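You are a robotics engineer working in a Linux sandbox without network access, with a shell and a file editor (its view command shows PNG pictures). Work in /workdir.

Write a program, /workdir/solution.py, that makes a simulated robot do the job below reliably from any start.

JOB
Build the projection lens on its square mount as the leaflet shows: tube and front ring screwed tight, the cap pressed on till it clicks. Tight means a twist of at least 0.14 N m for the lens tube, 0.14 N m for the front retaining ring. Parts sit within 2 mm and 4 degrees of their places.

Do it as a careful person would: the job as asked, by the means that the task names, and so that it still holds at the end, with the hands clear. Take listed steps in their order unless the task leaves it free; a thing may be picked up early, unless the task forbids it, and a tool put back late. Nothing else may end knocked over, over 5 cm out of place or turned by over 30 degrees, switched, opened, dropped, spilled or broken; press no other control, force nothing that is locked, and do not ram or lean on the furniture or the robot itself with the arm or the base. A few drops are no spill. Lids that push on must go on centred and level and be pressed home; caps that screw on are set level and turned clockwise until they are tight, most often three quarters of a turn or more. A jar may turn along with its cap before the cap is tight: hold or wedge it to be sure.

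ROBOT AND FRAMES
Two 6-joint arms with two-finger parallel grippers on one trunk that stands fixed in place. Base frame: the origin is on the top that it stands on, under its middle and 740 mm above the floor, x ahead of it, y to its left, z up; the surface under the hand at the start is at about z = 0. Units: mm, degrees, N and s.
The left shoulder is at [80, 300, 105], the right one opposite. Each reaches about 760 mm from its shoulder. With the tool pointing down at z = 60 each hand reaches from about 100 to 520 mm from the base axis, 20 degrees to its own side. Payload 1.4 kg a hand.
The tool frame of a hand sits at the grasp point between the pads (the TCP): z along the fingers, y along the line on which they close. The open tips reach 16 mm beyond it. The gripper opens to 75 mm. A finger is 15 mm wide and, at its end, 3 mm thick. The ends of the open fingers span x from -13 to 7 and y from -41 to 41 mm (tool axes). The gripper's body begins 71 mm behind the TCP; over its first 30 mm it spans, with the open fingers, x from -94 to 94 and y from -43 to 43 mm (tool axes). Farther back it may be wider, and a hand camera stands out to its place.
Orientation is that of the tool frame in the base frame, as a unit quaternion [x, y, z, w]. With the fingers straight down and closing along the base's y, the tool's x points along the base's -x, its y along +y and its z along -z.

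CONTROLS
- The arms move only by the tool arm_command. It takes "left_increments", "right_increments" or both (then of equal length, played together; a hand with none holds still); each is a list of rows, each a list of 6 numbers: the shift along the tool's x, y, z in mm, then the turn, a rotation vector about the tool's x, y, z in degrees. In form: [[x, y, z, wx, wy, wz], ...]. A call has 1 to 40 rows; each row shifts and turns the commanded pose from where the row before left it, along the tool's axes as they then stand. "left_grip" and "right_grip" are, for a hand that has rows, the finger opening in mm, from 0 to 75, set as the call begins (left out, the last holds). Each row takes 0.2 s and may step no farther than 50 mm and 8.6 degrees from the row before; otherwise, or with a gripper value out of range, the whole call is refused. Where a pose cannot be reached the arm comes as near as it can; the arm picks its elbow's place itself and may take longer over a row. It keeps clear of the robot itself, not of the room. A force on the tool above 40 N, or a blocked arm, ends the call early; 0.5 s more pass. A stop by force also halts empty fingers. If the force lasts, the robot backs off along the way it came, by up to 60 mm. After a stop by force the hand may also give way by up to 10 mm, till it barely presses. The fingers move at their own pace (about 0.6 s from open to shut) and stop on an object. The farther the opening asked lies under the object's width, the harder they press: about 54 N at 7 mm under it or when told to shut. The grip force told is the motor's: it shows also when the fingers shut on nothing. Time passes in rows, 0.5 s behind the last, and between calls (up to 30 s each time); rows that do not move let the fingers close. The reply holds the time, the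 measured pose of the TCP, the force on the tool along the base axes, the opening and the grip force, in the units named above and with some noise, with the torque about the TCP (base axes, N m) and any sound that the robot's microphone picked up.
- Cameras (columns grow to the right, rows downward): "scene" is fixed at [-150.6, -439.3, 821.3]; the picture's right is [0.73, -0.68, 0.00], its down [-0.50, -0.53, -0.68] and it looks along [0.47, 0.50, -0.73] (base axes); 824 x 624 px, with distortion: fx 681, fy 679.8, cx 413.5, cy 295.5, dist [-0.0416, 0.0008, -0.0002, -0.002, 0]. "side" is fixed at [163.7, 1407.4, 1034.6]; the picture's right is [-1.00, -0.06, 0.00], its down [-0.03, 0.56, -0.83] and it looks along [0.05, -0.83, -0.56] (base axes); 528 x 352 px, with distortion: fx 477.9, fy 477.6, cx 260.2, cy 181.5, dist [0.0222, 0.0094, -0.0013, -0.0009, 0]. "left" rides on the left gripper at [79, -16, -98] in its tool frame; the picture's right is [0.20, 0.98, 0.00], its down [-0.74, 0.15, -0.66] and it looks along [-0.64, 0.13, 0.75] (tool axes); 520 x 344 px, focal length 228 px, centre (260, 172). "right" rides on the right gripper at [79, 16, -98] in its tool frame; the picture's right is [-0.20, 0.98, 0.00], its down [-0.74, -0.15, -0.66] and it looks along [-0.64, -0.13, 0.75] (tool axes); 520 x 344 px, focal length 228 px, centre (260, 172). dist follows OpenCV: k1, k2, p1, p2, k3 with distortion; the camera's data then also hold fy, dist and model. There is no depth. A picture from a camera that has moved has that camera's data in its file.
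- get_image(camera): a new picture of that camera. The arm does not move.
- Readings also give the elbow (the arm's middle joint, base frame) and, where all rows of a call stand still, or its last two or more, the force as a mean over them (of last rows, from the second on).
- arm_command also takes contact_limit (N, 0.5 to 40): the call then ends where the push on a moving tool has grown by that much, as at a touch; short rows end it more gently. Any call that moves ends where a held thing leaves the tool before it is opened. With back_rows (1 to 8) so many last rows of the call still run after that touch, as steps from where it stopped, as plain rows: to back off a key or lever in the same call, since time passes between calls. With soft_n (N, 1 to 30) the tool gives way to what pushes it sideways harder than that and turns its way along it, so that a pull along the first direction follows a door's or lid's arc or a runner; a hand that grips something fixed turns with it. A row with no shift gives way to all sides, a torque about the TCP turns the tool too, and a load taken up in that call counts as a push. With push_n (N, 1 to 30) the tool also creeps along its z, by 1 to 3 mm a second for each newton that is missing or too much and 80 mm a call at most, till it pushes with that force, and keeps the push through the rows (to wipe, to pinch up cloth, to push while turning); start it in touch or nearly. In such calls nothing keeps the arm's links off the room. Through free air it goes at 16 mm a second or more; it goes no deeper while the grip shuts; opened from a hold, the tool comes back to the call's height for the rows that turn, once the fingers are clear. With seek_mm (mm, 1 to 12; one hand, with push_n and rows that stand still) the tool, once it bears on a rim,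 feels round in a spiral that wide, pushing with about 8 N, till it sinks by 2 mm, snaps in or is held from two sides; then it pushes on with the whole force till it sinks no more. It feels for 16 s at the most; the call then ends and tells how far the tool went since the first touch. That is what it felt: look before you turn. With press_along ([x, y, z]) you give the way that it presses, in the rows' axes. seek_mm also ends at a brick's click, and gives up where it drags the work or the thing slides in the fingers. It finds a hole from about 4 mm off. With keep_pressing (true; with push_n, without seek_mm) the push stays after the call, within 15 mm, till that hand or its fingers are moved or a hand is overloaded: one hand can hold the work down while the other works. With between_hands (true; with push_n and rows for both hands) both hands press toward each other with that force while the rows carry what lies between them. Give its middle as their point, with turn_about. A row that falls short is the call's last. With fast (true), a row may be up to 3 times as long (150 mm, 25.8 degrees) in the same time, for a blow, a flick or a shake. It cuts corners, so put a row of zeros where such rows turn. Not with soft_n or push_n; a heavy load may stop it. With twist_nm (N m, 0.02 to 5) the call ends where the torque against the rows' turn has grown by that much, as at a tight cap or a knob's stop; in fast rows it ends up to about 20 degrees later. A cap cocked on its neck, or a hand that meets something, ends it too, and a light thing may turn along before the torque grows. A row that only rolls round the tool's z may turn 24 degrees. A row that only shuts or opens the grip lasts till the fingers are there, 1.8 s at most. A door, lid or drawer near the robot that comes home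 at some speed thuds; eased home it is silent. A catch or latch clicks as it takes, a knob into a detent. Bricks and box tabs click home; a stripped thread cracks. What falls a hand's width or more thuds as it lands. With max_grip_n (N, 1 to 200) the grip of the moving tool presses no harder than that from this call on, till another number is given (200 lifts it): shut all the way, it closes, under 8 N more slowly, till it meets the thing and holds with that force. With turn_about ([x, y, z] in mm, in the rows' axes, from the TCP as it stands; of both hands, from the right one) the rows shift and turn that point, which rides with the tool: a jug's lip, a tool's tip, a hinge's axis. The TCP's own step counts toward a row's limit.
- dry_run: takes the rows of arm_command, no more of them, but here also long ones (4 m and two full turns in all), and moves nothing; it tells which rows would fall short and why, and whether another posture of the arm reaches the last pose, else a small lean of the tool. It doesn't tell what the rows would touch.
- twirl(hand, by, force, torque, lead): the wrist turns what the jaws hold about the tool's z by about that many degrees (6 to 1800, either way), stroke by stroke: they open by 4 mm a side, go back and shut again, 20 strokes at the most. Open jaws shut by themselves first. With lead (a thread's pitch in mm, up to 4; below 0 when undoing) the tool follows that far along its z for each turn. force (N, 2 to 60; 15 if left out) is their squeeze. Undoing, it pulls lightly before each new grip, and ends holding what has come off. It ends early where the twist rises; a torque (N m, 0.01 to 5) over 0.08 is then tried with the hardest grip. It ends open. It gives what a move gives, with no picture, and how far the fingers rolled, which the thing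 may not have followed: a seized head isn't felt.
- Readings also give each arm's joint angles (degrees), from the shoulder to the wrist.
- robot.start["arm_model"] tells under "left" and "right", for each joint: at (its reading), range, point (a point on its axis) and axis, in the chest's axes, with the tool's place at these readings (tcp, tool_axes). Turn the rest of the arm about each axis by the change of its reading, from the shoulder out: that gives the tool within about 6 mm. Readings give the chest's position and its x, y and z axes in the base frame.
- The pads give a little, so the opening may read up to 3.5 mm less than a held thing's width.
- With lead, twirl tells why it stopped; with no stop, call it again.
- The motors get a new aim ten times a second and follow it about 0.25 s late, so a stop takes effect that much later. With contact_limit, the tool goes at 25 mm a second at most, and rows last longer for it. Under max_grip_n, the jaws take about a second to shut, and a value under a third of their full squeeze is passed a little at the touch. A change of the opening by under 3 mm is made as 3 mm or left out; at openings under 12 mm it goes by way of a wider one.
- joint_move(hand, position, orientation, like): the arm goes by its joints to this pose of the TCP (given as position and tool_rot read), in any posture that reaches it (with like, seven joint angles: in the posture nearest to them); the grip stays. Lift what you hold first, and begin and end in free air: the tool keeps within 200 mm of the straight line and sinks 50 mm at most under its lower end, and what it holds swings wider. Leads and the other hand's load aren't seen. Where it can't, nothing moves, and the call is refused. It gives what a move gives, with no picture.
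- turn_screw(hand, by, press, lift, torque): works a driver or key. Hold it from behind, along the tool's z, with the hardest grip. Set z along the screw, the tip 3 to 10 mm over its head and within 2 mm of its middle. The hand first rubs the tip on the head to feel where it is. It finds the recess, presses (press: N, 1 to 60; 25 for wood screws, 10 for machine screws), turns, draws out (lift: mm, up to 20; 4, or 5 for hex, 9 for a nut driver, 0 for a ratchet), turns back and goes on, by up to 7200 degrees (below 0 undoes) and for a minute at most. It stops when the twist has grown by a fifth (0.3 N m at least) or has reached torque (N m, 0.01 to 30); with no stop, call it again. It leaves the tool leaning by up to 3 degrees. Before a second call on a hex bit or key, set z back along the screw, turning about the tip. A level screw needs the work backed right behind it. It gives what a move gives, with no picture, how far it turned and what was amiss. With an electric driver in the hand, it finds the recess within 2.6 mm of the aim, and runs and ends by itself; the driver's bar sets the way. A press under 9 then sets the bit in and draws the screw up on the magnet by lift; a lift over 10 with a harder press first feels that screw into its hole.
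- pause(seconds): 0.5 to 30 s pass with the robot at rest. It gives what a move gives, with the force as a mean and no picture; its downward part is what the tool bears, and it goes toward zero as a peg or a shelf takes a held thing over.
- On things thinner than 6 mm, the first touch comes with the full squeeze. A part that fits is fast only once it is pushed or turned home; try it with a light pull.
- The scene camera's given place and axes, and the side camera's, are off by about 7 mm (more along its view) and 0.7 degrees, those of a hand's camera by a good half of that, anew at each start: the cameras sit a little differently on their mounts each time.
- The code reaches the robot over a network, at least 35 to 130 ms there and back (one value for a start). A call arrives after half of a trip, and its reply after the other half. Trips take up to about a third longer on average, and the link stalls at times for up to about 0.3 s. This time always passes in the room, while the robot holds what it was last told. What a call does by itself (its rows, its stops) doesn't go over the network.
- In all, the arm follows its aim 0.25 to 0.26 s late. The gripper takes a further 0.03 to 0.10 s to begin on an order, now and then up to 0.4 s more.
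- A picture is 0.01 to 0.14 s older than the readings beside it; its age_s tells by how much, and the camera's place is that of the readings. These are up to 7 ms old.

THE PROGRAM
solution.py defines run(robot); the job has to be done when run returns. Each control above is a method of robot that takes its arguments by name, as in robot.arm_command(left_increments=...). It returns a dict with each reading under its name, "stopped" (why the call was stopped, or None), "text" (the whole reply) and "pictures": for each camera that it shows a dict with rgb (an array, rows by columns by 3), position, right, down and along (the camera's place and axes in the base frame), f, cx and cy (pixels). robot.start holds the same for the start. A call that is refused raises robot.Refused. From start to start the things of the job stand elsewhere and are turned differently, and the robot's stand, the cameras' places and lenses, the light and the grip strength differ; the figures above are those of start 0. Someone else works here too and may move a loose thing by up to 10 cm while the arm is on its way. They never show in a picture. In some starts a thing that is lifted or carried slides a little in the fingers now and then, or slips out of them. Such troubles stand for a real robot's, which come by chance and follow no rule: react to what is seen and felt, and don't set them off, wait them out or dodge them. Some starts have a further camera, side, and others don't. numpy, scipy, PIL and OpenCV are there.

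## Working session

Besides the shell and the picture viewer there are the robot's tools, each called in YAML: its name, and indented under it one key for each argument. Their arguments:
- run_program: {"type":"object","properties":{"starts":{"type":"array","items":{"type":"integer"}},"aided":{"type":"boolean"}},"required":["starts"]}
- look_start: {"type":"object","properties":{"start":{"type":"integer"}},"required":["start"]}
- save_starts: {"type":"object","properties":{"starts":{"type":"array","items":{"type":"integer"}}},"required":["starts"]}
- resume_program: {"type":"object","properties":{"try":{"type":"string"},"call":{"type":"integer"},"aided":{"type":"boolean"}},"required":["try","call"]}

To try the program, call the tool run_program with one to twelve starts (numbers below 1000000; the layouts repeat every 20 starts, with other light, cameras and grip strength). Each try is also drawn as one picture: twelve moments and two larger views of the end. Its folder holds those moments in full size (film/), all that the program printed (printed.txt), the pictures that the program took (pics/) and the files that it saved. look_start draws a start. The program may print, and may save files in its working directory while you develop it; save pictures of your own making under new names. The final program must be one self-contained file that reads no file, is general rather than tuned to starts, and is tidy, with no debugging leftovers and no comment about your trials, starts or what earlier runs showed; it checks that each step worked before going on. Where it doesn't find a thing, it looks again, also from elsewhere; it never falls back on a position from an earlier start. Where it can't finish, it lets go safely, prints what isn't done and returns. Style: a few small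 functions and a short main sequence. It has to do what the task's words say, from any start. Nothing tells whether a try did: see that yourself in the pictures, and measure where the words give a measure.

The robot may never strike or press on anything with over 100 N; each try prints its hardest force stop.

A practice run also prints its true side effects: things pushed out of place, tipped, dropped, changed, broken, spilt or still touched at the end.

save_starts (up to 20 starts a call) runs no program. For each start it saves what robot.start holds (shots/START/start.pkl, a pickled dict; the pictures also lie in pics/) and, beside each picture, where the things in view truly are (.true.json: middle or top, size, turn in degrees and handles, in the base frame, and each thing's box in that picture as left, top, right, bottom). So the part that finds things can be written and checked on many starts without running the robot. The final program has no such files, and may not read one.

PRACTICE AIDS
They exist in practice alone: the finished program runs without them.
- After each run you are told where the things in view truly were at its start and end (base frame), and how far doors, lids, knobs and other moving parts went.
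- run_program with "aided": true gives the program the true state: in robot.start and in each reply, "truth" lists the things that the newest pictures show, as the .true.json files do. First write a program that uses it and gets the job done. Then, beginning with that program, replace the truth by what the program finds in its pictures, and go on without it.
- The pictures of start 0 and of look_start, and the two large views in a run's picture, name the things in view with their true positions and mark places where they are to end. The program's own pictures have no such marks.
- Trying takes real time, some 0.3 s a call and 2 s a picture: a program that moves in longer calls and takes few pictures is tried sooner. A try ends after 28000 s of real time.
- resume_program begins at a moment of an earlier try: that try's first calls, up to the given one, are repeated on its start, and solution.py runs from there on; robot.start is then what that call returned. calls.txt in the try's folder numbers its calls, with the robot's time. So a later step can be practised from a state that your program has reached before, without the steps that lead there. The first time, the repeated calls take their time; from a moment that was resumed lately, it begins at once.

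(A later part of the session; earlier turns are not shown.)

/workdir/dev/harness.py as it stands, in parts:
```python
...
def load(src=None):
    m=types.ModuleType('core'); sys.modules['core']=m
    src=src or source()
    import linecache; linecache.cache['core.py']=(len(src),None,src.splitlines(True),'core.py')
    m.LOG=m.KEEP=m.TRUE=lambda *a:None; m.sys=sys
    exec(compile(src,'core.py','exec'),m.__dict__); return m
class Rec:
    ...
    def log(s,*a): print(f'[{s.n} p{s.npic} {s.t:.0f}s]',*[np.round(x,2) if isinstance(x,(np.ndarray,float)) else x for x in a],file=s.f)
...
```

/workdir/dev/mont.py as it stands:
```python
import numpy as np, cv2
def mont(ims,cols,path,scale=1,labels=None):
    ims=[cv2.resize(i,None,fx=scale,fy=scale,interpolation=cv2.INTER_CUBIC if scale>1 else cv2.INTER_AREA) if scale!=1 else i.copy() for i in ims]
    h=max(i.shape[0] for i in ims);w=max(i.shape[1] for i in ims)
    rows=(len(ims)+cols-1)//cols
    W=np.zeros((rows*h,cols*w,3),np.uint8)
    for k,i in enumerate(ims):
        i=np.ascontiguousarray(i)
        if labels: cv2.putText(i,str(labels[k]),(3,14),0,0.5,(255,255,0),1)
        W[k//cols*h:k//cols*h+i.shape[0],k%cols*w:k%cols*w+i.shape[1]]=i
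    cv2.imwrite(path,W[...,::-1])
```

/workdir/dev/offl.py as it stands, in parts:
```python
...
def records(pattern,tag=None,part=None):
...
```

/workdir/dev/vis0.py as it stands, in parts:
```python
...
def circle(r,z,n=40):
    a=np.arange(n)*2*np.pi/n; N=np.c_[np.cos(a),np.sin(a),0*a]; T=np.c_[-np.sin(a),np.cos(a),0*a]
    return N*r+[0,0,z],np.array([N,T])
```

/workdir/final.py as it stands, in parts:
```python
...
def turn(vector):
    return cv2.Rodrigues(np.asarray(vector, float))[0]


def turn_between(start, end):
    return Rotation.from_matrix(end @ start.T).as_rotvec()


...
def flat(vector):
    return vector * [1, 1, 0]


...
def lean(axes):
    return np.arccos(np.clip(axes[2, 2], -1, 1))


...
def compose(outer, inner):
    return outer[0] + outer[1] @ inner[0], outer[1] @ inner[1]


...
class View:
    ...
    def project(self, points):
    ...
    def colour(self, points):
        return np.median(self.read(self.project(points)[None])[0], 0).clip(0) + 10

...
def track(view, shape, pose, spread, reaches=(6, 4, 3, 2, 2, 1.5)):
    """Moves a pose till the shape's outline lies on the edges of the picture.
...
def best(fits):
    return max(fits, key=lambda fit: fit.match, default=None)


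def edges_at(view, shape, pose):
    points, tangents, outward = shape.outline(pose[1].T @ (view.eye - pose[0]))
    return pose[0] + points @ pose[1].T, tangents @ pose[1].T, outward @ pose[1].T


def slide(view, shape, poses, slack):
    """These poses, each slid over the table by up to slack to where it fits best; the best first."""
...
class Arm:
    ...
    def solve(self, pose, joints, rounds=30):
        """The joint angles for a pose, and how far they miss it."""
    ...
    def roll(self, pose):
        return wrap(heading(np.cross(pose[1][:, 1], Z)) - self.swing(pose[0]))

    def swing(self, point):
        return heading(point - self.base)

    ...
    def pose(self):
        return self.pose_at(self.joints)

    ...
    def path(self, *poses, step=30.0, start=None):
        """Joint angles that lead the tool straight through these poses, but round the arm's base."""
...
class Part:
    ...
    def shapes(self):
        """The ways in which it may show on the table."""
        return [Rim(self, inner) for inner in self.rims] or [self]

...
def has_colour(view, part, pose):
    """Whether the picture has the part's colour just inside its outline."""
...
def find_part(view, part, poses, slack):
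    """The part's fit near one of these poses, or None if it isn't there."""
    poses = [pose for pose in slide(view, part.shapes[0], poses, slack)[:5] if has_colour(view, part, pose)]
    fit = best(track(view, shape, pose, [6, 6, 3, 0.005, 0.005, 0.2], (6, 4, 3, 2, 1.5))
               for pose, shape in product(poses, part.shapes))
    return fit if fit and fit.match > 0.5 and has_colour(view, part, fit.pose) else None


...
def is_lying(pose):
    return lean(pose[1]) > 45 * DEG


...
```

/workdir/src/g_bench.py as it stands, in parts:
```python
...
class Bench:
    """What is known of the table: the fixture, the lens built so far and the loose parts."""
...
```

```bash
cd /workdir && cat src/h_moves.py | sed -n 1,80p; cat dev/offl.py; cat dev/plan20.py; ls runs/032_start59 runs/032_start59/pics | head -90
```

```text
# ---------------------------------------------------------------- planning

def grasps(arm, part, place, pitches, farther=0):
    """Poses of the tool for taking a part, each with its cost."""
    axis = place[1][:, 2]
    point = place[0] + (part.hold + farther) * axis
    if is_lying(place):
        turns = [(heading(axis) + end, spin) for end in (0, np.pi) for spin in (0, -0.3, 0.3)]
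    else:
        turns = [(arm.swing(point) + roll * DEG, 0) for roll in range(-105, 106, 15)]
    for (yaw, spin), pitch, side in product(turns, pitches, (-1, 1) if part.wall else (0,)):
        axes = turn(axis * spin) @ pointing_down(yaw, pitch * DEG)
        bite = point + side * (part.radius - part.wall / 2) * axes[:, 1]
        yield abs(pitch) / 3 + 20 * abs(spin), (bite - axes @ BITE, axes)


def workable(bench, arm, part, options):
    """Of pairs (cost, pose), the poses that the arm reaches with the hand clear, the best first."""
    ranked = []
    for cost, pose in options:
        clear = bench.clearance(pose, part.opening, part)
        roll = arm.roll(pose) / DEG
        if clear > 1 and abs(roll) < 125:
            awkward = abs(roll - ROLLS[bench.misses % len(ROLLS)]) / 20
            ranked.append((cost + awkward - min(clear, 14) + bench.intrusion(pose, 75) / 2, pose))
    for _, pose in sorted(ranked, key=lambda pair: pair[0]):
        ends = [arm.joints_for(shifted(pose, up * Z), 4) for up in (hover(part), -8)]
        if ends[0] is not None and ends[1] is not None and arm.can_take(ends):
            yield pose


def hover(part):
    """How far over its grasp the hand stops to look at a part."""
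    return part.height - part.hold + 28


def viewpoint(bench, arm, part, grasp):
    """Where the hand stops to look at a part: over its grasp, and backed off if the camera hangs low."""
    over = shifted(grasp, hover(part) * Z)
    back = shifted(over, -1.2 * hover(part) * flat(grasp[1][:, 2]))
    if grasp[1][2, 0] < 0 and arm.joints_for(back, 4) is not None and bench.clearance(back, 75) > 5:
        return back
    return over


def holding(held, foot, yaw):
    """The tool's pose that stands the held part upright on a point."""
    axis = held[1][:, 2]
    axes = pointing_down(yaw, np.arctan2(axis[0], -axis[2]))
    return foot - axes @ held[0], axes


def yaw_over_lens(bench, part, held):
    """The builder's yaw for bringing a part down on the lens, or None if it can't do so."""
    arm = bench.builder
    for yaw in arm.swing(bench.mount[0]) + np.array([0, 45, -45, 90, -90]) * DEG:
        high, low = (holding(held, bench.mount[0] + level * Z, yaw) for level in (bench.top[2] + 18, part.rest - 8))
        if arm.joints_for(high, 4) is not None and arm.joints_for(low, 4) is not None:
            return yaw
    return None


def free_spots(bench, part, arms):
    """Open places on the table within easy reach of these arms, the best first."""
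    spots = GRID[::10, ::10].reshape(-1, 3)
    room = bench.gaps(spots, part) - part.radius
    cost = (0.04 * norm(spots - bench.seen[part].pose[0], axis=1) - np.minimum(room, 50)
            + np.maximum(spots[:, 0] - bench.mount[0][0] - 60, 0) + 1000 * (room < 20)
            + np.maximum(np.abs(spots[:, 1] - bench.mount[0][1]) - 380, 0))
    for arm in arms:
        cost += 0.5 * np.maximum(np.abs(norm(spots - arm.base, axis=1) - 305) - 65, 0)
    return spots[np.argsort(cost)[:40:3]]


def set_downs(bench, arm, part, held, lying):
    """Poses of the tool for putting a held part where it is easier to take, the best first."""
    spots = free_spots(bench, part, [arm] if lying else [arm, bench.builder])
    rests = [(rank, part.lying(spot, yaw) if lying else (spot, turn(Z * yaw)))
             for rank, spot in enumerate(spots) for yaw in np.arange(0, 360, 20) * DEG]
    for pose in workable(bench, arm, part, [(rank, compose(rest, inverse(held))) for rank, rest in rests]):
import sys; sys.path.insert(0,'/workdir/dev')
from harness import *
from mont import mont
C=load(); globals().update({k:v for k,v in C.__dict__.items() if k[0]!='_'})
def dataset(path):
    P=pickle.load(open(path,'rb'))
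    class R: start=P['start']
    B=Bench(R); T={}
    for d in P['data']: T.update(d['truth'])
    for d in P['data']:
        if d['tag']!='scene':
            d['arm']=A=B.arms[d['side']=='right']; A.camera_shifts=d['shifts']
    return B,P['data'],T
def view_of(d):
    if d['tag']=='scene': return View(d['pic'])
    A=d['arm']; return View(d['pic'],compose(A.pose_at(d['joints']),A.camera))
def calibrated(path):
    B,D,T=dataset(path); B.mount=m=(flat(np.array(T['square lens mount']['centre'])),np.eye(3))
    for A in B.arms:
        k=0
        for d in sorted([d for d in D if d.get('arm') is A],key=lambda d:d['tag']):
            A.joints=d['joints']; f=find_fixture(view_of(d),m,36 if k==0 else 10)
            if f.match>(.6 if d['tag']=='cal' else .85): A.learn_joints(f,m); k+=1
    return B,D,T
def crop(pic,v,shape,pose,half=50,k=3,gamma=1,more=()):
    im=pic['rgb']; c=v.project(pose[0]+pose[1][:,2]*getattr(shape,'height',0)/2).astype(int)
    im=np.pad(im,((600,600),(600,600),(0,0)))[c[1]+600-half:c[1]+600+half,c[0]+600-half:c[0]+600+half]
    im=cv2.resize((255*(im/255.)**gamma).astype(np.uint8),None,fx=k,fy=k,interpolation=cv2.INTER_CUBIC)
    for (sh,po),col in zip([(shape,pose),*more],[(0,255,0),(255,0,255),(0,255,255)]):
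        for u in v.project(edges_at(v,sh,po)[0]): cv2.circle(im,tuple(np.rint((u-c+half+.5)*k-.5).astype(int).tolist()),0 if k<3 else 1,col,-1)
    return im
BY={P.name:P for P in PARTS}
def records(pattern,tag=None,part=None):
    for p in sorted(glob.glob(f'/workdir/runs/{pattern}/data.pkl')):
        for d in pickle.load(open(p,'rb'))['data']:
            if (tag is None or d['tag']==tag) and (part is None or d['part']==part.name):
                d['run']=p.split('/')[-2].replace('_start','/'); d['view']=View(d['pic'],d['eye']); d['P']=BY[d['part']]
                T=d['truth']
                if d['part'] in T and 'square lens mount' in T:
                    t=T[d['part']]; d['foot']=np.array(t['centre'])-flat(np.array(T['square lens mount']['centre']))-Z*d['P'].height/2; d['tilt']=t['tilt']
                yield d
import sys; sys.path.insert(0,'/workdir/dev')
from offl import *
import json
def truth(s):
    T={}
    for f in glob.glob(f'/workdir/shots/{s}/pics/*.true.json'):
        for t in json.load(open(f))['things']: T[t['name']]=t
    return T
C.Arm.can_take=lambda s,p:True; C.call_on=lambda *a:0
for s in (map(int,sys.argv[1:]) if sys.argv[1:] else range(20)):
    class R: start=pickle.load(open(f'/workdir/shots/{s}/start.pkl','rb'))
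    B=Bench(R); T=truth(s); B.mount=(flat(np.array(T['square lens mount']['centre'])),np.eye(3))
    for P in PARTS:
        t=T[P.name]; c=flat(np.array(t['centre']))
        B.seen[P]=Fit(P.lying(c,t['yaw']*DEG) if t['tilt']>45 else (c,np.eye(3)),None,1)
    out=[]; t0=time.time()
    for P in PARTS:
        o=P.name[:3]+':'
        for k in range(5):
            plan=next(plans(B,P),None)
            if plan is None: o+='NONE'; break
            A,held,goal=plan; g=compose(B.seen[P].pose,inverse(held))
            d=lambda g:f"{wrap(heading(np.cross(g[1][:,1],Z))-A.swing(g[0]))/DEG:.0f}/{np.arctan2(held[1][0,2],-held[1][2,2])/DEG if not is_lying(compose(g,held)) else 180-lean(g[1])/DEG:.0f}"
            o+=f"{A.side[0]}{d(g)}"
            if goal is None:
                y=yaw_over_lens(B,P,held)-A.swing(B.mount[0]); o+=f'@{y/DEG:.0f}' if abs(y)>.1 else ''; break
            B.seen[P]=Fit(compose(goal,held),None,1); o+=f">({B.seen[P].pose[0][0]:.0f},{B.seen[P].pose[0][1]:.0f}){d(goal)} "
        out.append(o); del B.seen[P]; B.top[2]=max(B.top[2],P.home+P.height)
    print(s,' | '.join(out),f'{time.time()-t0:.1f}s')
runs/032_start59:
calls.txt
core.py
data.pkl
film
film.png
log.txt
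pics
printed.txt
solution.py

runs/032_start59/pics:
000_left.json
000_left.png
000_right.json
000_right.png
000_scene.json
000_scene.png
000_side.json
000_side.png
003_scene.json
003_scene.png
006_left.json
006_left.png
008_left.json
008_left.png
011_left.json
011_left.png
013_left.json
013_left.png
015_left.json
015_left.png
017_left.json
017_left.png
022_right.json
022_right.png
024_right.json
024_right.png
026_right.json
026_right.png
028_right.json
028_right.png
031_right.json
031_right.png
033_right.json
033_right.png
035_right.json
035_right.png
038_right.json
038_right.png
040_right.json
040_right.png
043_right.json
043_right.png
045_right.json
045_right.png
048_right.json
048_right.png
050_right.json
050_right.png
053_right.json
053_right.png
055_right.json
055_right.png
058_right.json
058_right.png
060_right.json
060_right.png
063_right.json
063_right.png
075_right.json
075_right.png
090_right.json
090_right.png
092_right.json
092_right.png
1001_right.json
1001_right.png
1003_right.json
1003_right.png
1005_right.json
1005_right.png
1007_right.json
1007_right.png
1009_right.json
1009_right.png
1011_right.json
1011_right.png
1013_right.json
1013_right.png
```

```bash
cd /workdir && sed -n 205,240p runs/032_start59/calls.txt | cut -c1-200; cat > /tmp/a.py <<'E'
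import sys; sys.path.insert(0,'/workdir/dev')
from offl import *
ims=[]
for d in records('032_start59',part=TUBE):
    print(d['tag'],d['n'],d.get('foot'),d.get('tilt'),d['width'])
    ims.append(d['pic']['rgb'])
ims=[(255*(i/255.)**.6).astype(np.uint8) for i in ims[:6]]
while len(ims)<6: ims.append(ims[0]*0)
cv2.imwrite('/tmp/m.png',np.vstack([np.hstack(ims[:3]),np.hstack(ims[3:6])])[...,::-1])
E
python3 /tmp/a.py; grep -n "KEEP" src/*.py
```

```text
205 297.8 s arm_command
206 299.2 s arm_command
207 299.2 s get_image
208 299.4 s dry_run
209 302.6 s arm_command
210 307.5 s arm_command
211 307.6 s get_image
212 313.5 s arm_command
213 314.3 s arm_command
214 315.0 s arm_command
215 315.8 s arm_command
216 316.5 s arm_command
217 317.3 s arm_command
218 319.0 s arm_command
219 320.1 s arm_command
220 324.0 s arm_command
221 329.0 s arm_command
222 333.9 s arm_command
223 338.9 s arm_command
224 338.9 s get_image
225 344.4 s arm_command
226 349.4 s arm_command
227 354.3 s arm_command
228 354.4 s get_image
229 359.8 s arm_command
230 359.9 s get_image
231 365.2 s arm_command
232 370.1 s arm_command
233 375.1 s arm_command
234 380.1 s arm_command
235 380.1 s get_image
236 380.6 s get_image
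237 381.4 s arm_command
238 382.1 s arm_command
239 382.3 s dry_run
240 382.3 s dry_run
pick 211 [  13.  -300.     0.5] 0 75.0
held 224 [-4.  -5.  78.5] 0 40.7
held 228 [-5.  -2.  61.5] 15 40.7
held 230 [ 2.   2.  67.5] 17 40.7
held 235 [ 0.  -2.  77.5] 7 40.7
trouble 236 [ 0.  -2.  77.5] 7 40.7
after 256 [ -2.  132.    0.5] 0 74.8
src/h_moves.py:137:    KEEP('pick', part, arm, view, place)
src/h_moves.py:172:    KEEP('held', part, arm, view, held)
src/i_build.py:39:        KEEP('down', part, arm, arm.look(), goal)
src/i_build.py:56:    KEEP('after', part, arm, view, fixture)
src/i_build.py:166:            KEEP('trouble', bench.loose[0], bench.builder, bench.builder.look(), None)
```

View /tmp/m.png

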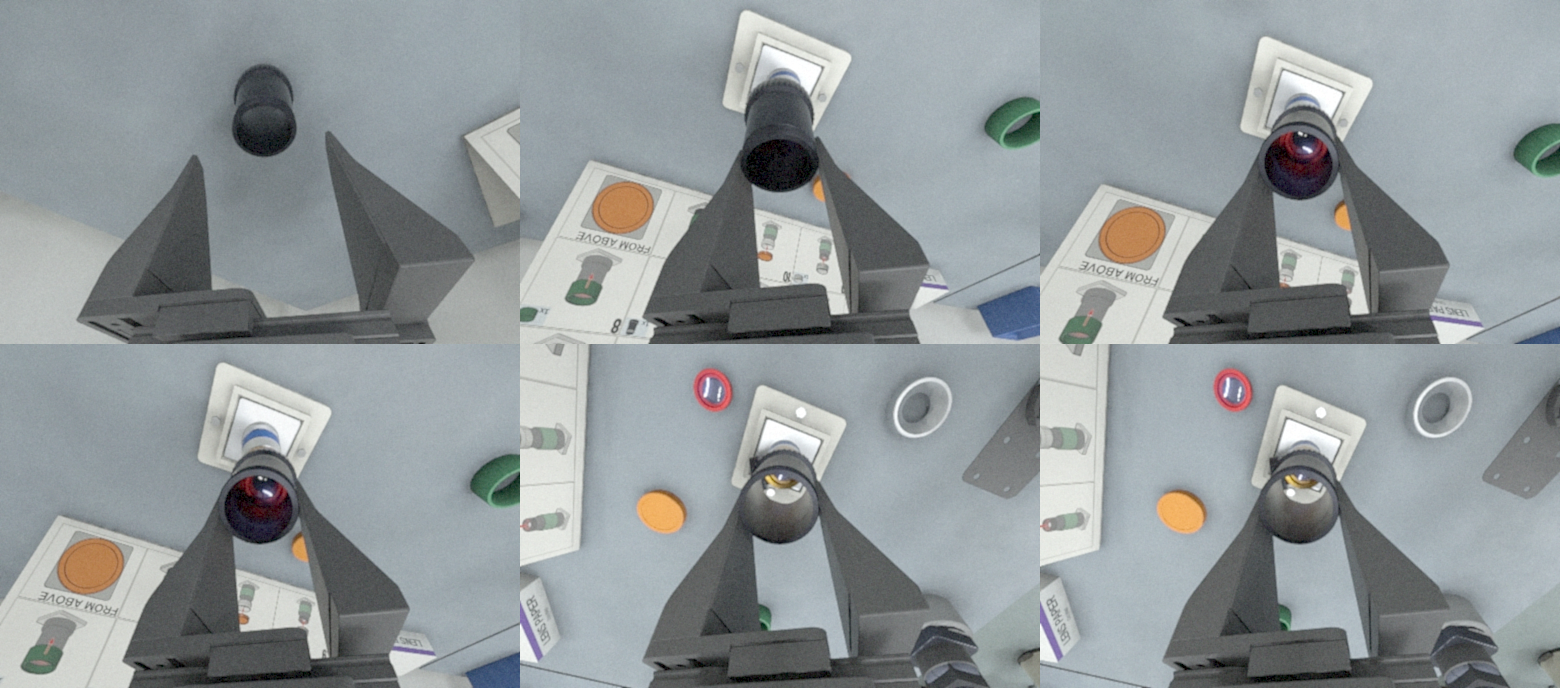

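```bash
cd /workdir && sed -n 128,212p src/h_moves.py; sed -n 1,60p src/i_build.py; grep -h -e SLID runs/02[4-9]*/log.txt runs/03*/log.txt | wc -l; grep -e SLID -e 'left the' runs/02[4-9]*/log.txt runs/03*/log.txt | grep -v -e TEXT -e STOPPED | cut -c1-170
```

```text
            bench.misses = 0
            return plan
        bench.misses += part not in bench.seen
    raise Trouble(f"the {part.name} was not found within reach")


def is_still_there(bench, arm, part, held):
    """Looks at a part from close by; tells whether it can be taken as planned."""
    view, place = arm.look(), bench.seen.pop(part).pose
    KEEP('pick', part, arm, view, place)
    bench.notice(view)
    fit = find_part(view, part, [place], 15)
    if fit and (part not in bench.seen or fit.match > bench.seen[part].match - 0.02):
        bench.seen[part] = fit
    if part not in bench.seen:
        LOG('  gone', TRUE(part))
        return False
    now = bench.seen[part].pose
    LOG('  look', bench.seen[part].match, now[0] - place[0], turn_between(place[1], now[1]) / DEG, TRUE(part))
    grasp = compose(now, inverse(held))
    return (norm(now[0] - place[0]) < 20 and norm(turn_between(place[1], now[1])) < 12 * DEG
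            and bench.clearance(grasp, part.opening, part) > 0 and arm.joints_for(grasp) is not None)


def pick(bench, arm, part, held):
    place = bench.seen.pop(part).pose
    grasp = compose(place, inverse(held))
    arm.settle(shifted(grasp, (hover(part) - 13) * Z), 2.5, grip=part.opening)
    arm.descend(grasp, step=5)
    arm.grip(0, 10 if part.wall else 35 if part is TUBE else 20)
    LOG('  grip', arm.width, arm.pose[0] - grasp[0])
    if not arm.holds(part):
        raise Trouble(f"the fingers did not close on the {part.name}")
    place = place[0] + grasp[1][:, 1] * (grasp[1][:, 1] @ (arm.pose[0] - grasp[0])), place[1]
    arm.load = part, compose(inverse(arm.pose), place)
    arm.go(shifted(grasp, 28 * Z))


def look_at_load(arm):
    """Finds how the part sits in the fingers; gives the picture."""
    part, held = arm.load
    if not arm.holds(part):
        raise Trouble(f"the {part.name} has left the fingers")
    view = arm.look()
    KEEP('held', part, arm, view, held)
    near, spread = view.moved(arm.camera), [3, 0.4, 1.5, 0.005, 0.03, 0.001]
    fit = track(near, CloseUp(part), held, spread)
    slid = best(track(near, CloseUp(part), part.tipped(shifted(held, x * X + z * Z), tip * Y, part.hold), spread)
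                for x, z, tip in product((0, -6, 6), (0, 5, -4), (0, -0.15, 0.15, -0.3, 0.3)))
    if slid.match > fit.match + 0.18:
        LOG('  SLID', fit.match)
        fit = slid
    LOG('  held', arm.width, fit.match, held[0], fit.pose[0] - held[0], turn_between(held[1], fit.pose[1]) / DEG, TRUE(part))
    arm.load = part, fit.pose
    return view


def let_go(arm, part, opening):
    """Opens the fingers and draws them straight up, clear of the part."""
    arm.grip(opening)
    arm.load = None
    arm.go(raised(arm, arm.pose, arm.pose[0][2] + hover(part)), step=10)


def put_down(bench, arm, goal):
    part, held = arm.load
    travel(bench, arm, shifted(goal, 14 * Z))
    arm.settle(shifted(goal, 14 * Z), 5)
    height = arm.descend(goal, step=4, press=7, free=6)
    bench.seen[part] = Fit(compose(goal, held), None, 0.0)
    let_go(arm, part, part.opening)
    LOG('  put', height, bench.seen[part].pose[0])


def fetch(bench, part):
    """Gets a part into the builder's hand, by way of other places on the table if need be."""
    for _ in range(5):
        arm, held, goal = approach(bench, part)
        pick(bench, arm, part, held)
        if goal is None:
            return
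        put_down(bench, arm, goal)
    raise Trouble(f"the {part.name} could not be brought within reach")


# ---------------------------------------------------------------- building

def sight_fixture(bench, view):
    fit = find_fixture(view, bench.mount, 9)
    if fit.match < 0.4:
        raise Trouble("the fixture does not show")
    return fit


def line_up(bench, part):
    """Holds a part just over the lens; gives the fixture's pose as the hand's camera sees it, and the yaw."""
    arm = bench.builder
    for tries, lift in enumerate((18, 10, 10, 10)):
        yaw = yaw_over_lens(bench, part, arm.load[1])
        if yaw is None:
            break
        over = holding(arm.load[1], bench.mount[0] + (bench.top[2] + lift) * Z, yaw)
        if norm(flat(arm.pose[0] - over[0])) > 12 or norm(turn_between(arm.pose[1], over[1])) > 8 * DEG:
            travel(bench, arm, over)
        arm.settle(over, 1.5 if tries else 3)
        fit = sight_fixture(bench, look_at_load(arm))
        foot, axes = compose(inverse(fit.pose), compose(arm.pose, arm.load[1]))
        if tries and norm(foot[:2]) < 3.5 and lean(axes) < 4 * DEG:
            LOG('  plate', fit.match, fit.pose[0] - bench.mount[0], 'seen', foot, 'yaw', (yaw - arm.swing(bench.mount[0])) / DEG)
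            return fit.pose, yaw
        arm.learn_joints(fit, bench.mount)
    raise Trouble(f"the {part.name} sits badly in the fingers")


def seat(bench, part):
    """Lowers the held part onto the lens and lets it go; where it catches, tries again a little aside."""
    arm = bench.builder
    for aside in (0 * X, X, Y, -X, -Y):
        fixture, yaw = line_up(bench, part)
        spot = (1 if part is TUBE else 0.7) * flat(bench.top) + 1.3 * aside + part.rest * Z
        goal = holding(arm.load[1], fixture[0] + fixture[1] @ spot, yaw)
        height = arm.descend(goal, press=7, free=4.5)
        LOG('  height', height, arm.pose[0] - goal[0])
        KEEP('down', part, arm, arm.look(), goal)
        LOG('  down', TRUE(part))
        if height < max(7, bench.top[2] - part.rest - 9):
            return let_go(arm, part, part.thickness + 12)
        arm.go(shifted(arm.pose, 14 * Z), step=5)
    raise Trouble(f"the {part.name} does not go down")


def look_at_lens(bench, part):
    """A picture of the lens from over the part that belongs on top, with its pose in the fixture's frame."""
    arm = bench.builder
    bench.top[2] = max(bench.top[2], part.rest + part.height)
    call_on(bench, arm)
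    facing = bench.mount[0], pointing_down(arm.swing(bench.mount[0]))
    travel(bench, arm, raised(arm, facing, bench.top[2] + 42), grip=75)
    view = arm.look()
    fixture = sight_fixture(bench, view).pose
    KEEP('after', part, arm, view, fixture)
    return view.moved(compose(inverse(fixture), (view.eye, view.axes)))


def fit_on_lens(view, part, level, spots, tips):
9
runs/024_start0/log.txt:[65 p24 126s] TROUBLE stopped in row 7 (left hand): the held thing left the tool; the commanded pose is now the measured one
runs/024_start0/log.txt:[86 p28 169s] TROUBLE stopped in row 6 (left hand): the held thing left the tool; the commanded pose is now the measured one
runs/024_start0/log.txt:core.Trouble: stopped in row 6 (left hand): the held thing left the tool; the commanded pose is now the measured one
runs/025_start0/log.txt:[253 p54 452s] TROUBLE stopped in row 4 (right hand): the held thing left the tool; the commanded pose is now the measured one
runs/025_start1/log.txt:[295 p60 540s]   SLID 0.44
runs/025_start2/log.txt:[179 p41 284s] TROUBLE stopped in row 1 (right hand): the held thing left the tool; the commanded pose is now the measured one
runs/025_start2/log.txt:[200 p45 324s] TROUBLE stopped in row 5 (right hand): the held thing left the tool; the commanded pose is now the measured one
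runs/025_start2/log.txt:[380 p76 623s]   SLID 0.33
runs/028_start10/log.txt:[277 p55 457s] TROUBLE stopped in row 6 (right hand): the held thing left the tool; the commanded pose is now the measured one
runs/028_start10/log.txt:[535 p97 1007s]   SLID 0.5
runs/028_start11/log.txt:[107 p35 210s]   SLID 0.44
runs/028_start18/log.txt:[133 p39 256s] TROUBLE stopped in row 2 (right hand): the held thing left the tool; the commanded pose is now the measured one
runs/028_start8/log.txt:[406 p61 796s]   SLID 0.63
runs/028_start9/log.txt:[201 p48 387s]   SLID 0.52
runs/031_start48/log.txt:[117 p32 196s] TROUBLE stopped in row 8 (left hand): the held thing left the tool; the commanded pose is now the measured one
runs/031_start49/log.txt:[191 p47 368s]   SLID 0.6
runs/032_start28/log.txt:[496 p90 943s] TROUBLE stopped in row 9 (left hand): the held thing left the tool; the commanded pose is now the measured one
runs/032_start59/log.txt:[230 p54 360s]   SLID 0.2
runs/032_start59/log.txt:[235 p55 380s]   SLID 0.36
```

```bash
cd /workdir && cat > /tmp/a.py <<'E'
import sys; sys.path.insert(0,'/workdir/dev')
from offl import *
rows=[]
for pat in ('02[4-9]*','03*'):
  for d in records(pat,'held'):
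    if 'foot' not in d: continue
    p=compose(d['pose'],d['extra'])
    rows.append((d['run'],d['n'],d['part'],p[0][2]-d['foot'][2],d['tilt'],lean(p[1])/DEG))
print(len(rows))
for P in PARTS:
    a=np.array([r[3] for r in rows if r[2]==P.name]); print(P.name,len(a),np.percentile(a,[0,2,50,98,100]))
for r in rows:
    if abs(r[3])>4.5 or r[4]>6: print(r)
E
python3 /tmp/a.py
```

```text
Traceback (most recent call last):
  File "/tmp/a.py", line 5, in <module>
    for d in records(pat,'held'):
             ~~~~~~~^^^^^^^^^^^^
  File "/workdir/dev/offl.py", line 36, in records
    if (tag is None or d['tag']==tag) and (part is None or d['part']==part.name):
                       ~^^^^^^^
KeyError: 'tag'
```

```bash
cd /workdir && sed -i "s/if (tag is None or d\['tag'\]==tag)/if 'tag' in d and 'part' in d and (tag is None or d['tag']==tag)/" dev/offl.py && python3 /tmp/a.py
```

```text
791
blue lens cell 94 [-1.92 -1.51  1.44  5.7   6.66]
spacer ring 98 [-1.3  -0.6   1.59  4.26  5.7 ]
gold lens cell 96 [-1.86 -0.75  1.09  3.73  5.63]
aperture stop 96 [-3.06 -1.73  0.7   3.77  4.13]
red lens cell 92 [-2.08 -1.78  1.29  4.43  6.8 ]
lens tube 91 [-4.47 -3.07  0.07 18.52 23.36]
ribbed grip ring 78 [-2.35 -2.09  1.03  2.66  2.75]
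front retaining ring 72 [-4.21 -3.25  0.59  2.38  4.5 ]
orange dust cap 74 [-1.85 -1.51  0.62  3.07  4.05]
('024/13', 91, 'spacer ring', np.float64(5.703390248325164), 1, np.float64(0.14440310245787719))
('024/2', 52, 'blue lens cell', np.float64(5.850581960157129), 4, np.float64(0.45591811053218956))
('024/2', 148, 'gold lens cell', np.float64(5.630576544990298), 0, np.float64(0.2598300769729532))
('024/2', 235, 'red lens cell', np.float64(5.622114073095275), 0, np.float64(0.446409485421886))
('025/2', 380, 'lens tube', np.float64(9.387810670846306), 3, np.float64(1.263153163470881))
('025/3', 105, 'spacer ring', np.float64(5.19728864066559), 2, np.float64(1.1099343729319362))
('025/3', 134, 'spacer ring', np.float64(-0.09642742468403753), 12, np.float64(0.1620012349811211))
('025/3', 136, 'spacer ring', np.float64(1.9728530993657643), 8, np.float64(0.05493424757483965))
('028/12', 196, 'red lens cell', np.float64(6.798036578477408), 1, np.float64(0.10859582065841694))
('028/15', 180, 'gold lens cell', np.float64(0.6254445175147225), 13, np.float64(0.12564085119839868))
('028/15', 182, 'gold lens cell', np.float64(2.286570080393915), 13, np.float64(0.308995162308466))
('028/18', 77, 'blue lens cell', np.float64(5.675379602067672), 1, np.float64(0.29425563415475053))
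('028/19', 59, 'blue lens cell', np.float64(4.731784690793766), 1, np.float64(0.7044210813449163))
('028/9', 204, 'aperture stop', np.float64(3.737205351724313), 17, np.float64(0.245477550662003))
('031/49', 194, 'aperture stop', np.float64(1.5872435142322132), 15, np.float64(0.01742219732711897))
('032/59', 74, 'blue lens cell', np.float64(6.660681135242903), 1, np.float64(0.414501983848114))
('032/59', 224, 'lens tube', np.float64(23.360780786363875), 0, np.float64(0.5064297803942556))
('032/59', 228, 'lens tube', np.float64(18.453434555164364), 15, np.float64(2.3250064247352458))
('032/59', 230, 'lens tube', np.float64(18.76797354315201), 17, np.float64(0.1649207067139929))
('032/59', 235, 'lens tube', np.float64(11.094348752045562), 7, np.float64(0.18946360312149982))
```

```bash
cd /workdir && sed -n 68,125p src/g_bench.py; cat > /tmp/a.py <<'E'
import sys; sys.path.insert(0,'/workdir/dev')
from offl import *
for run,tag in (('032_start21','trouble'),):
    P=pickle.load(open(f'/workdir/runs/{run}/data.pkl','rb'))
    class R: start=P['start']
    B=Bench(R)
    d=[d for d in P['data'] if d['tag']=='pick'][-1]
    A=B.arms[d['side']=='right']; pose=d['pose']; print(pose, np.degrees(A.limits))
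    print(norm(flat(pose[0]-A.base)),A.roll(pose)/DEG)
    for level in (pose[0][2],100,120,140):
        outward=turn(Z*A.swing(pose[0]))@X
        for tip in (0,15,30,45):
            t=flat(pose[0])+level*Z,turn(np.cross(outward,Z)*tip*DEG)@pose[1]
            near=A.home.copy(); near[0],near[5]=A.swing(t[0])*A.spins[0,2],A.roll(t)*A.spins[5,2]
            j,m=A.solve(t,near); print(level,tip,np.degrees(j),m)
    cv2.imwrite('/tmp/m.png',d['pic']['rgb'][...,::-1])
E
python3 /tmp/a.py
```

```text
def hand_balls(pose, width):
    half = HAND[:, :3] + width * HAND[:, 4:] * Y
    return pose[0] + np.vstack([half, half * [1, -1, 1]]) @ pose[1].T, np.tile(HAND[:, 3], 2)


def is_on_lens(pose):
    return pose[0][2] > 14 and not is_lying(pose)


def is_lying(pose):
    return lean(pose[1]) > 45 * DEG


# ---------------------------------------------------------------- getting about

def raised(arm, pose, level):
    """The pose at another height, tipped outward as little as the wrist needs."""
    outward = turn(Z * arm.swing(pose[0])) @ X
    for tip in np.arange(0, 60, 3) * DEG:
        tipped = flat(pose[0]) + level * Z, turn(np.cross(outward, Z) * tip) @ pose[1]
        if arm.joints_for(tipped, 5) is not None:
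            return tipped
    raise Trouble("a place is out of reach")


def headroom(bench, arm, pose):
    """How far the hand and what it holds keep from everything."""
    room = bench.clearance(pose, arm.width)
    if arm.load:
        part, held = arm.load
        place, axes = compose(pose, held)
        rims = place + np.vstack([arc(part.radius, level, 1, 12)[0] for level in (0, part.height)]) @ axes.T
        room = min(room, bench.gaps(rims).min(), rims[:, 2].min() - 12)
    return room


def travel(bench, arm, goal, grip=None):
    """Up, across and down to a pose, no higher than is safe."""
    arm.start_afresh()
    here = arm.pose
    for level in range(55 if arm.load else 100, 175, 12):
        ends = [raised(arm, pose, max(level, pose[0][2])) for pose in (here, goal)]
        across = arm.path(ends[1], step=15, start=arm.joints_for(ends[0]))
        if min(headroom(bench, arm, arm.pose_at(joints)) for joints in across) > 20:
            break
    LOG('  travel', arm.side, level, goal[0])
    arm.go(*ends, goal, grip=grip)


def stand_by(arm, swing=-15, roll=0, reach=200):
    """Lifts the hand high over the table; swing and roll count toward the other arm."""
    inward = -np.sign(arm.base[1]) * DEG
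    goal = arm.base + turn(Z * inward * swing) @ X * reach, pointing_down(inward * (swing + roll))
    goal, here = raised(arm, goal, 160), arm.pose
    if norm(goal[0] - here[0]) > 20 or norm(turn_between(here[1], goal[1])) > 0.2:
        arm.start_afresh()
        arm.go(raised(arm, here, max(here[0][2], 140)), goal)

(array([ 249.43, -255.89,   99.99]), array([[-0.17, -0.97,  0.18],
       [-0.66,  0.24,  0.71],
       [-0.74,  0.  , -0.68]])) [[-148.  -88.   18.  -88.    2. -118.]
 [ 173.  118.  175.   88.  178.  118.]]
194.71800302263296 62.729390555202606
99.9853208493577 0 [-15.24 -21.11 132.17  70.25  42.66 -91.62] 0.004646855930666579
99.9853208493577 15 [ -22.15  -29.9   140.62   66.26   34.63 -102.41] 0.0005749314286733889
99.9853208493577 30 [ -30.76  -34.51  148.26   66.22   24.76 -119.15] 0.0010490517447565462
99.9853208493577 45 [ -39.78  -28.1   154.12   74.38   14.93 -151.3 ] 0.006908702525106981
100 0 [-15.24 -21.11 132.17  70.25  42.66 -91.62] 0.004644765094697585
100 15 [ -22.15  -29.91  140.62   66.26   34.63 -102.41] 0.0005746798270933564
100 30 [ -30.76  -34.51  148.26   66.23   24.76 -119.15] 0.001049094902809403
100 45 [ -39.78  -28.11  154.11   74.38   14.93 -151.3 ] 0.006905806483044503
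120 0 [-15.24 -21.53 127.87  74.97  42.66 -91.62] 0.002183197278017105
120 15 [ -22.15  -30.33  136.26   71.04   34.63 -102.41] 0.00026952114959146475
120 30 [ -30.76  -35.27  143.98   71.27   24.76 -119.15] 0.0011052571195496886
120 45 [ -39.78  -30.27  150.29   80.36   14.93 -151.29] 0.0037183203924366077
140 0 [-15.24 -21.56 123.34  79.53  42.66 -91.62] 0.0013694063085330224
140 15 [ -22.15  -30.32  131.71   75.58   34.63 -102.41] 0.00011618496552900894
140 30 [ -30.76  -35.52  139.53   75.97   24.76 -119.15] 0.001112199916326114
140 45 [ -39.78  -31.7   146.25   85.82   14.93 -151.29] 0.0024883185639784024
```

View /tmp/m.png

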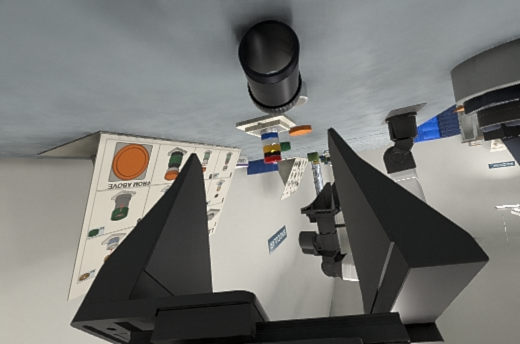

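```bash
cd /workdir && cat > /tmp/a.py <<'E'
import sys; sys.path.insert(0,'/workdir/dev')
from offl import *
ims=[]
for pat in ('02[89]*','03*'):
  for d in records(pat,'pick',TUBE):
    if not is_lying(d['extra']): continue
    v=d['view']; place=d['extra']
    poses=slide(v,TUBE,[place],15)
    fit=track(v,TUBE,poses[0],[6,6,3,.005,.005,.2],(6,4,3,2,1.5))
    f=find_part(v,TUBE,[place],15)
    print(d['run'],d['n'],'eye z %.0f'%v.eye[2],'tool x z %.2f'%d['pose'][1][2,0],has_colour(v,TUBE,poses[0]),'%.2f'%fit.match,has_colour(v,TUBE,fit.pose),f and round(f.match,2),fit.pose[0]-place[0],turn_between(place[1],fit.pose[1])/DEG)
    if v.eye[2]<150:
        im=(255*(d['pic']['rgb']/255.)**.7).astype(np.uint8).copy()
        for po,col in ((place,(255,0,255)),(fit.pose,(0,255,0))):
            for u in v.project(edges_at(v,TUBE,po)[0]): cv2.circle(im,tuple(np.rint(u).astype(int).tolist()),1,col,-1)
        cv2.putText(im,f"{d['run']} {d['n']}",(5,330),0,.6,(255,255,0),2); ims.append(im[:200,110:410]); cv2.putText(ims[-1],f"{d['run']} {d['n']}",(5,190),0,.5,(255,255,0),1)
while len(ims)%5: ims.append(ims[0]*0)
cv2.imwrite('/tmp/m.png',np.vstack([np.hstack(ims[i:i+5]) for i in range(0,len(ims),5)])[...,::-1])
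E
python3 /tmp/a.py
```

```text
028/1 243 eye z 101 tool x z -0.73 True 0.71 True 0.71 [ 4.75 16.28 -0.56] [-0.05  0.01  0.23]
028/10 268 eye z 192 tool x z -0.01 True 0.96 True 0.96 [-2.01  3.97  0.55] [-0.15  0.04  0.05]
028/10 314 eye z 217 tool x z 0.65 True 0.73 True 0.73 [0.49 3.18 3.82] [-0.06  0.01  1.09]
028/14 246 eye z 217 tool x z 0.66 True 0.70 True 0.7 [1.38 1.81 3.57] [-0.09  0.02  0.94]
028/15 261 eye z 110 tool x z -0.73 False 0.53 True None [-9.02 -3.5  -7.49] [ 0.   -0.01 -0.46]
028/15 316 eye z 92 tool x z -0.77 True 0.70 True 0.7 [ 2.78 -5.49  1.99] [-0.06  0.17 -1.16]
028/16 245 eye z 219 tool x z 0.67 True 0.82 True 0.82 [-4.08  1.85  4.6 ] [-0.05  0.01 -0.18]
028/18 243 eye z 98 tool x z -0.72 True 0.86 True 0.86 [-1.59 20.58 -3.7 ] [-0.2   0.05  1.99]
028/18 248 eye z 90 tool x z -0.73 True 0.76 True 0.76 [ 0.44 -0.48  0.33] [-0.18  0.06 -0.01]
028/8 232 eye z 106 tool x z -0.72 True 0.67 True 0.67 [ 0.64 12.55  0.44] [-0.   -0.    1.52]
028/9 276 eye z 193 tool x z -0.01 True 0.84 True 0.84 [-1.27  2.17  1.75] [-0.09  0.08  0.08]
028/9 303 eye z 231 tool x z 0.66 True 0.89 True 0.89 [-6.84  1.49 -6.16] [0.03 0.01 1.16]
031/40 251 eye z 101 tool x z -0.73 True 0.36 True None [ 2.02 10.92  2.1 ] [-0.02 -0.    0.99]
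031/40 284 eye z 211 tool x z 0.65 True 0.89 True 0.89 [3.   3.48 3.88] [-0.09 -0.    0.71]
031/41 280 eye z 95 tool x z -0.73 True 0.69 True 0.69 [-3.06  9.85 -1.78] [-0.23  0.06  0.19]
031/42 240 eye z 192 tool x z -0.01 True 0.93 True 0.93 [2.9  3.82 1.41] [ 0.06  0.07 -0.13]
031/42 265 eye z 107 tool x z -0.74 True 0.58 True 0.58 [ 4.03 -0.8  -2.54] [-0.01 -0.01  0.27]
031/43 238 eye z 107 tool x z -0.73 True 0.35 True None [ 5.1  13.16  1.59] [ 0.01 -0.    1.3 ]
031/43 261 eye z 105 tool x z -0.73 True 0.60 True 0.6 [2.78 0.96 4.14] [-0.01  0.   -0.07]
031/45 256 eye z 131 tool x z -0.50 True 0.93 True 0.93 [-2.1  10.24  4.79] [-0.01 -0.06 -0.03]
031/45 282 eye z 231 tool x z 0.66 True 0.69 True 0.69 [-2.99  9.06 -4.76] [ 0.01 -0.01  0.58]
031/46 240 eye z 188 tool x z -0.00 True 0.89 True 0.89 [-3.13  6.24  1.27] [-0.06  0.01  0.25]
031/46 265 eye z 217 tool x z 0.66 True 0.92 True 0.92 [-0.92 -2.05  2.15] [-0.07  0.04 -0.11]
031/47 262 eye z 94 tool x z -0.72 True 0.72 True 0.72 [-1.04  6.64  1.91] [-0.18  0.14 -0.23]
031/48 254 eye z 104 tool x z -0.73 True 0.64 True 0.64 [ 1.1   5.7  -0.17] [ 0.   -0.    1.11]
031/49 262 eye z 190 tool x z -0.01 True 0.93 True 0.93 [-0.93  4.64 -3.08] [-0.14  0.12 -0.42]
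031/49 287 eye z 220 tool x z 0.66 True 0.82 True 0.82 [-4.77  0.32 -2.43] [-0.01 -0.    0.59]
031/50 266 eye z 200 tool x z -0.00 True 0.96 True 0.96 [-2.15  3.19  0.56] [-0.11  0.02  0.05]
031/50 293 eye z 236 tool x z 0.65 True 0.88 True 0.88 [ 5.21  1.56 -1.4 ] [-0.12  0.01  2.09]
032/20 256 eye z 103 tool x z -0.72 True 0.62 True 0.62 [ 2.98 -0.53 -0.22] [-0.05  0.   -0.01]
032/21 256 eye z 106 tool x z -0.74 False 0.85 True None [-9.55  8.86 -6.57] [-0.06  0.01 -0.31]
032/28 264 eye z 103 tool x z -0.73 True 0.73 True 0.73 [2.6  2.21 5.09] [ 0.08  0.13 -0.25]
032/44 253 eye z 194 tool x z 0.01 True 0.99 True 0.99 [0.19 5.93 5.19] [-0.02  0.   -0.03]
032/44 279 eye z 104 tool x z -0.74 True 0.87 False None [0.86 8.83 0.95] [-0.13  0.14  0.83]
032/44 301 eye z 95 tool x z -0.73 True 0.71 True 0.71 [1.53 8.22 5.4 ] [-0.16  0.18 -1.24]
032/53 301 eye z 195 tool x z 0.01 True 0.93 True 0.93 [-0.76  0.85  0.04] [0.08 0.07 0.34]
032/54 270 eye z 218 tool x z 0.65 True 0.84 True 0.84 [4.64 1.55 4.9 ] [-0.06  0.02  0.59]
032/55 261 eye z 97 tool x z -0.74 True 0.90 True 0.9 [-3.82 -5.32  1.89] [-0.04  0.11 -0.85]
032/56 265 eye z 232 tool x z 0.65 True 0.85 True 0.85 [ 1.98 -1.75  2.67] [-0.07  0.01 -0.17]
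032/58 240 eye z 104 tool x z -0.73 False 0.29 False None [ 5.22 24.53 -1.57] [-0.01  0.    2.12]
032/58 245 eye z 98 tool x z -0.73 True 0.94 True 0.94 [ 3.74 -2.26  1.25] [-0.15  0.12  0.25]
```

View /tmp/m.png

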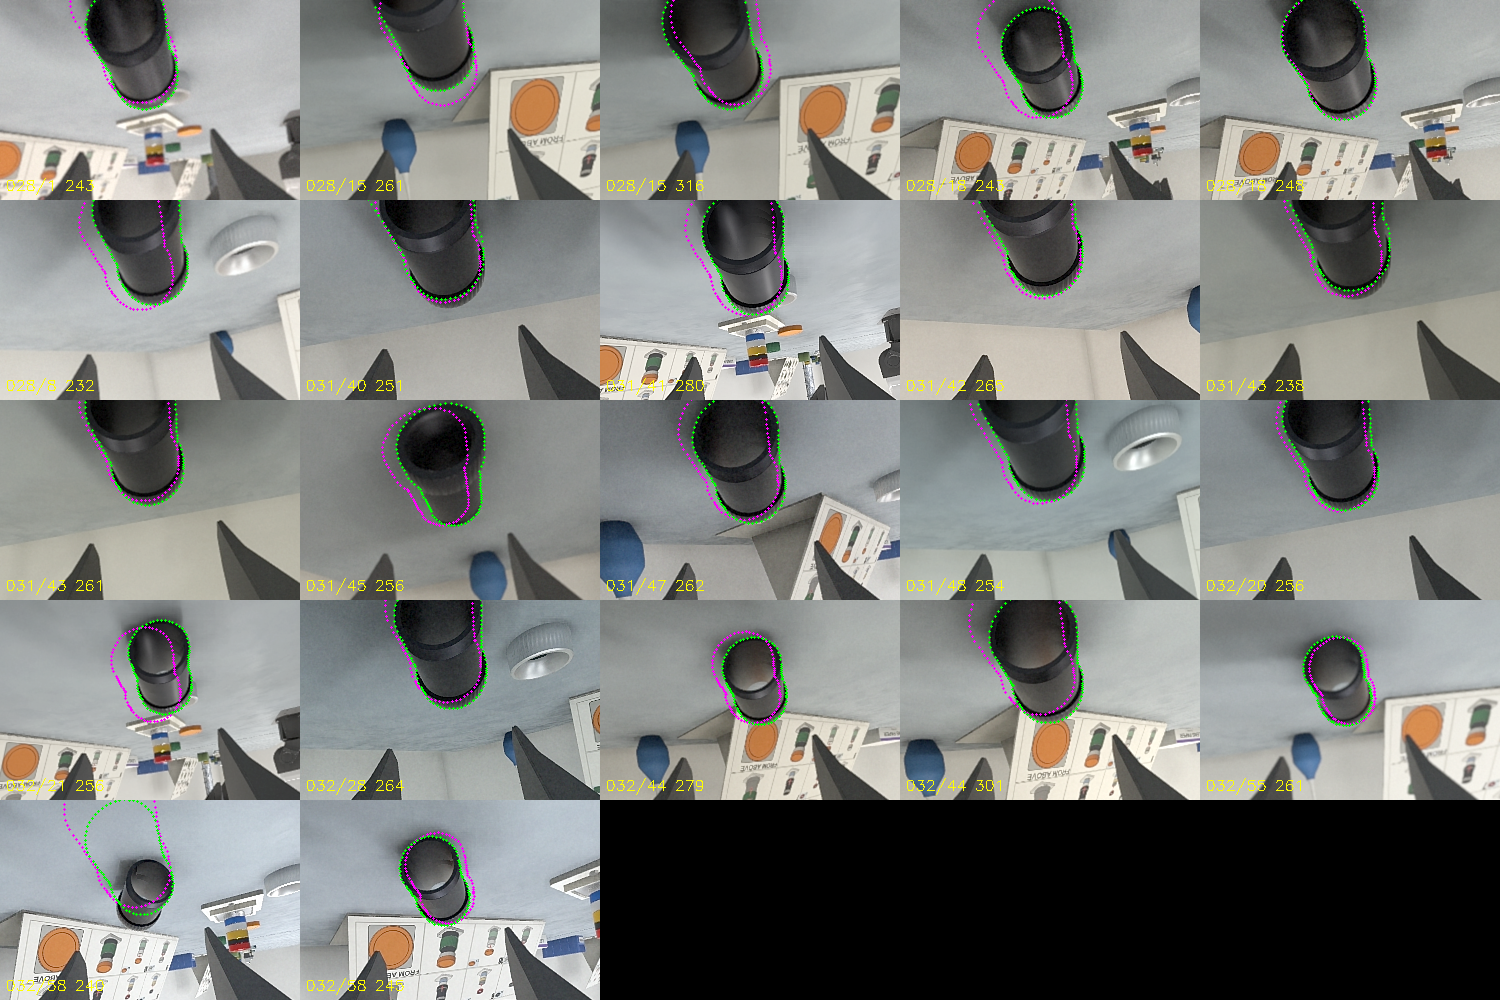

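```bash
cd /workdir && cat > /tmp/a.py <<'E'
import sys; sys.path.insert(0,'/workdir/dev')
from offl import *
for P in (TUBE,STOP,SPACER,FRONT):
  rows=[]
  for pat in ('02[89]*','03*'):
    for d in records(pat,'pick',P):
      v=d['view']; place=d['extra']
      fit=best(track(v,sh,p,[6,6,3,.005,.005,.2],(6,4,3,2,1.5)) for p in slide(v,P.shapes[0],[place],15)[:1] for sh in P.shapes)
      if fit.match<.6: continue
      points,_,outward=(e[:48] if P.rims else e for e in edges_at(v,P.shapes[0],fit.pose))
      inner,outer=(v.colour(points+way*outward) for way in (-1.7,6))
      r=np.log(inner/outer); t=r[[0,2]]-r[1]
      rows.append((norm(t),r.mean(),d['run'],d['n'],t))
  rows.sort(key=lambda r:-r[0]); print(P.name,len(rows),'bright',np.percentile([r[1] for r in rows],[0,5,50,95,100]))
  for r in rows[:6]: print('  %.3f %.2f'%r[:2],*r[2:])
E
python3 /tmp/a.py
```

```text
lens tube 75 bright [-1.95 -1.78 -1.15 -0.91 -0.79]
  0.130 -1.60 032/44 279 [-0.13  0.  ]
  0.120 -1.57 031/47 262 [0.02 0.12]
  0.119 -1.92 028/18 243 [-0.    0.12]
  0.103 -1.83 032/58 245 [-0.02  0.1 ]
  0.094 -1.81 031/41 280 [0.04 0.09]
  0.091 -1.95 028/18 248 [0.04 0.08]
aperture stop 37 bright [-1.34 -1.18 -1.1  -0.91 -0.79]
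  0.073 -1.34 031/40 191 [0.04 0.06]
  0.069 -0.98 031/49 182 [0.05 0.05]
  0.061 -1.02 031/43 150 [0.04 0.04]
  0.059 -1.17 028/8 139 [0.04 0.05]
  0.057 -1.11 028/18 182 [0.05 0.03]
  0.057 -1.11 032/20 193 [0.03 0.05]
spacer ring 51 bright [0.19 0.27 0.39 0.85 0.94]
  0.096 0.48 028/14 95 [ 0.07 -0.06]
  0.090 0.46 031/47 111 [ 0.07 -0.05]
  0.086 0.39 032/20 107 [ 0.07 -0.05]
  0.084 0.36 031/48 79 [ 0.06 -0.06]
  0.081 0.43 032/28 105 [ 0.05 -0.06]
  0.078 0.39 031/40 106 [ 0.06 -0.05]
front retaining ring 113 bright [0.14 0.2  0.32 0.5  0.79]
  0.082 0.39 031/46 450 [ 0.07 -0.05]
  0.080 0.28 031/41 445 [ 0.06 -0.05]
  0.078 0.53 032/20 414 [ 0.06 -0.05]
  0.077 0.42 031/45 469 [ 0.06 -0.04]
  0.076 0.26 031/50 442 [ 0.06 -0.04]
  0.076 0.26 028/1 839 [ 0.06 -0.04]
```

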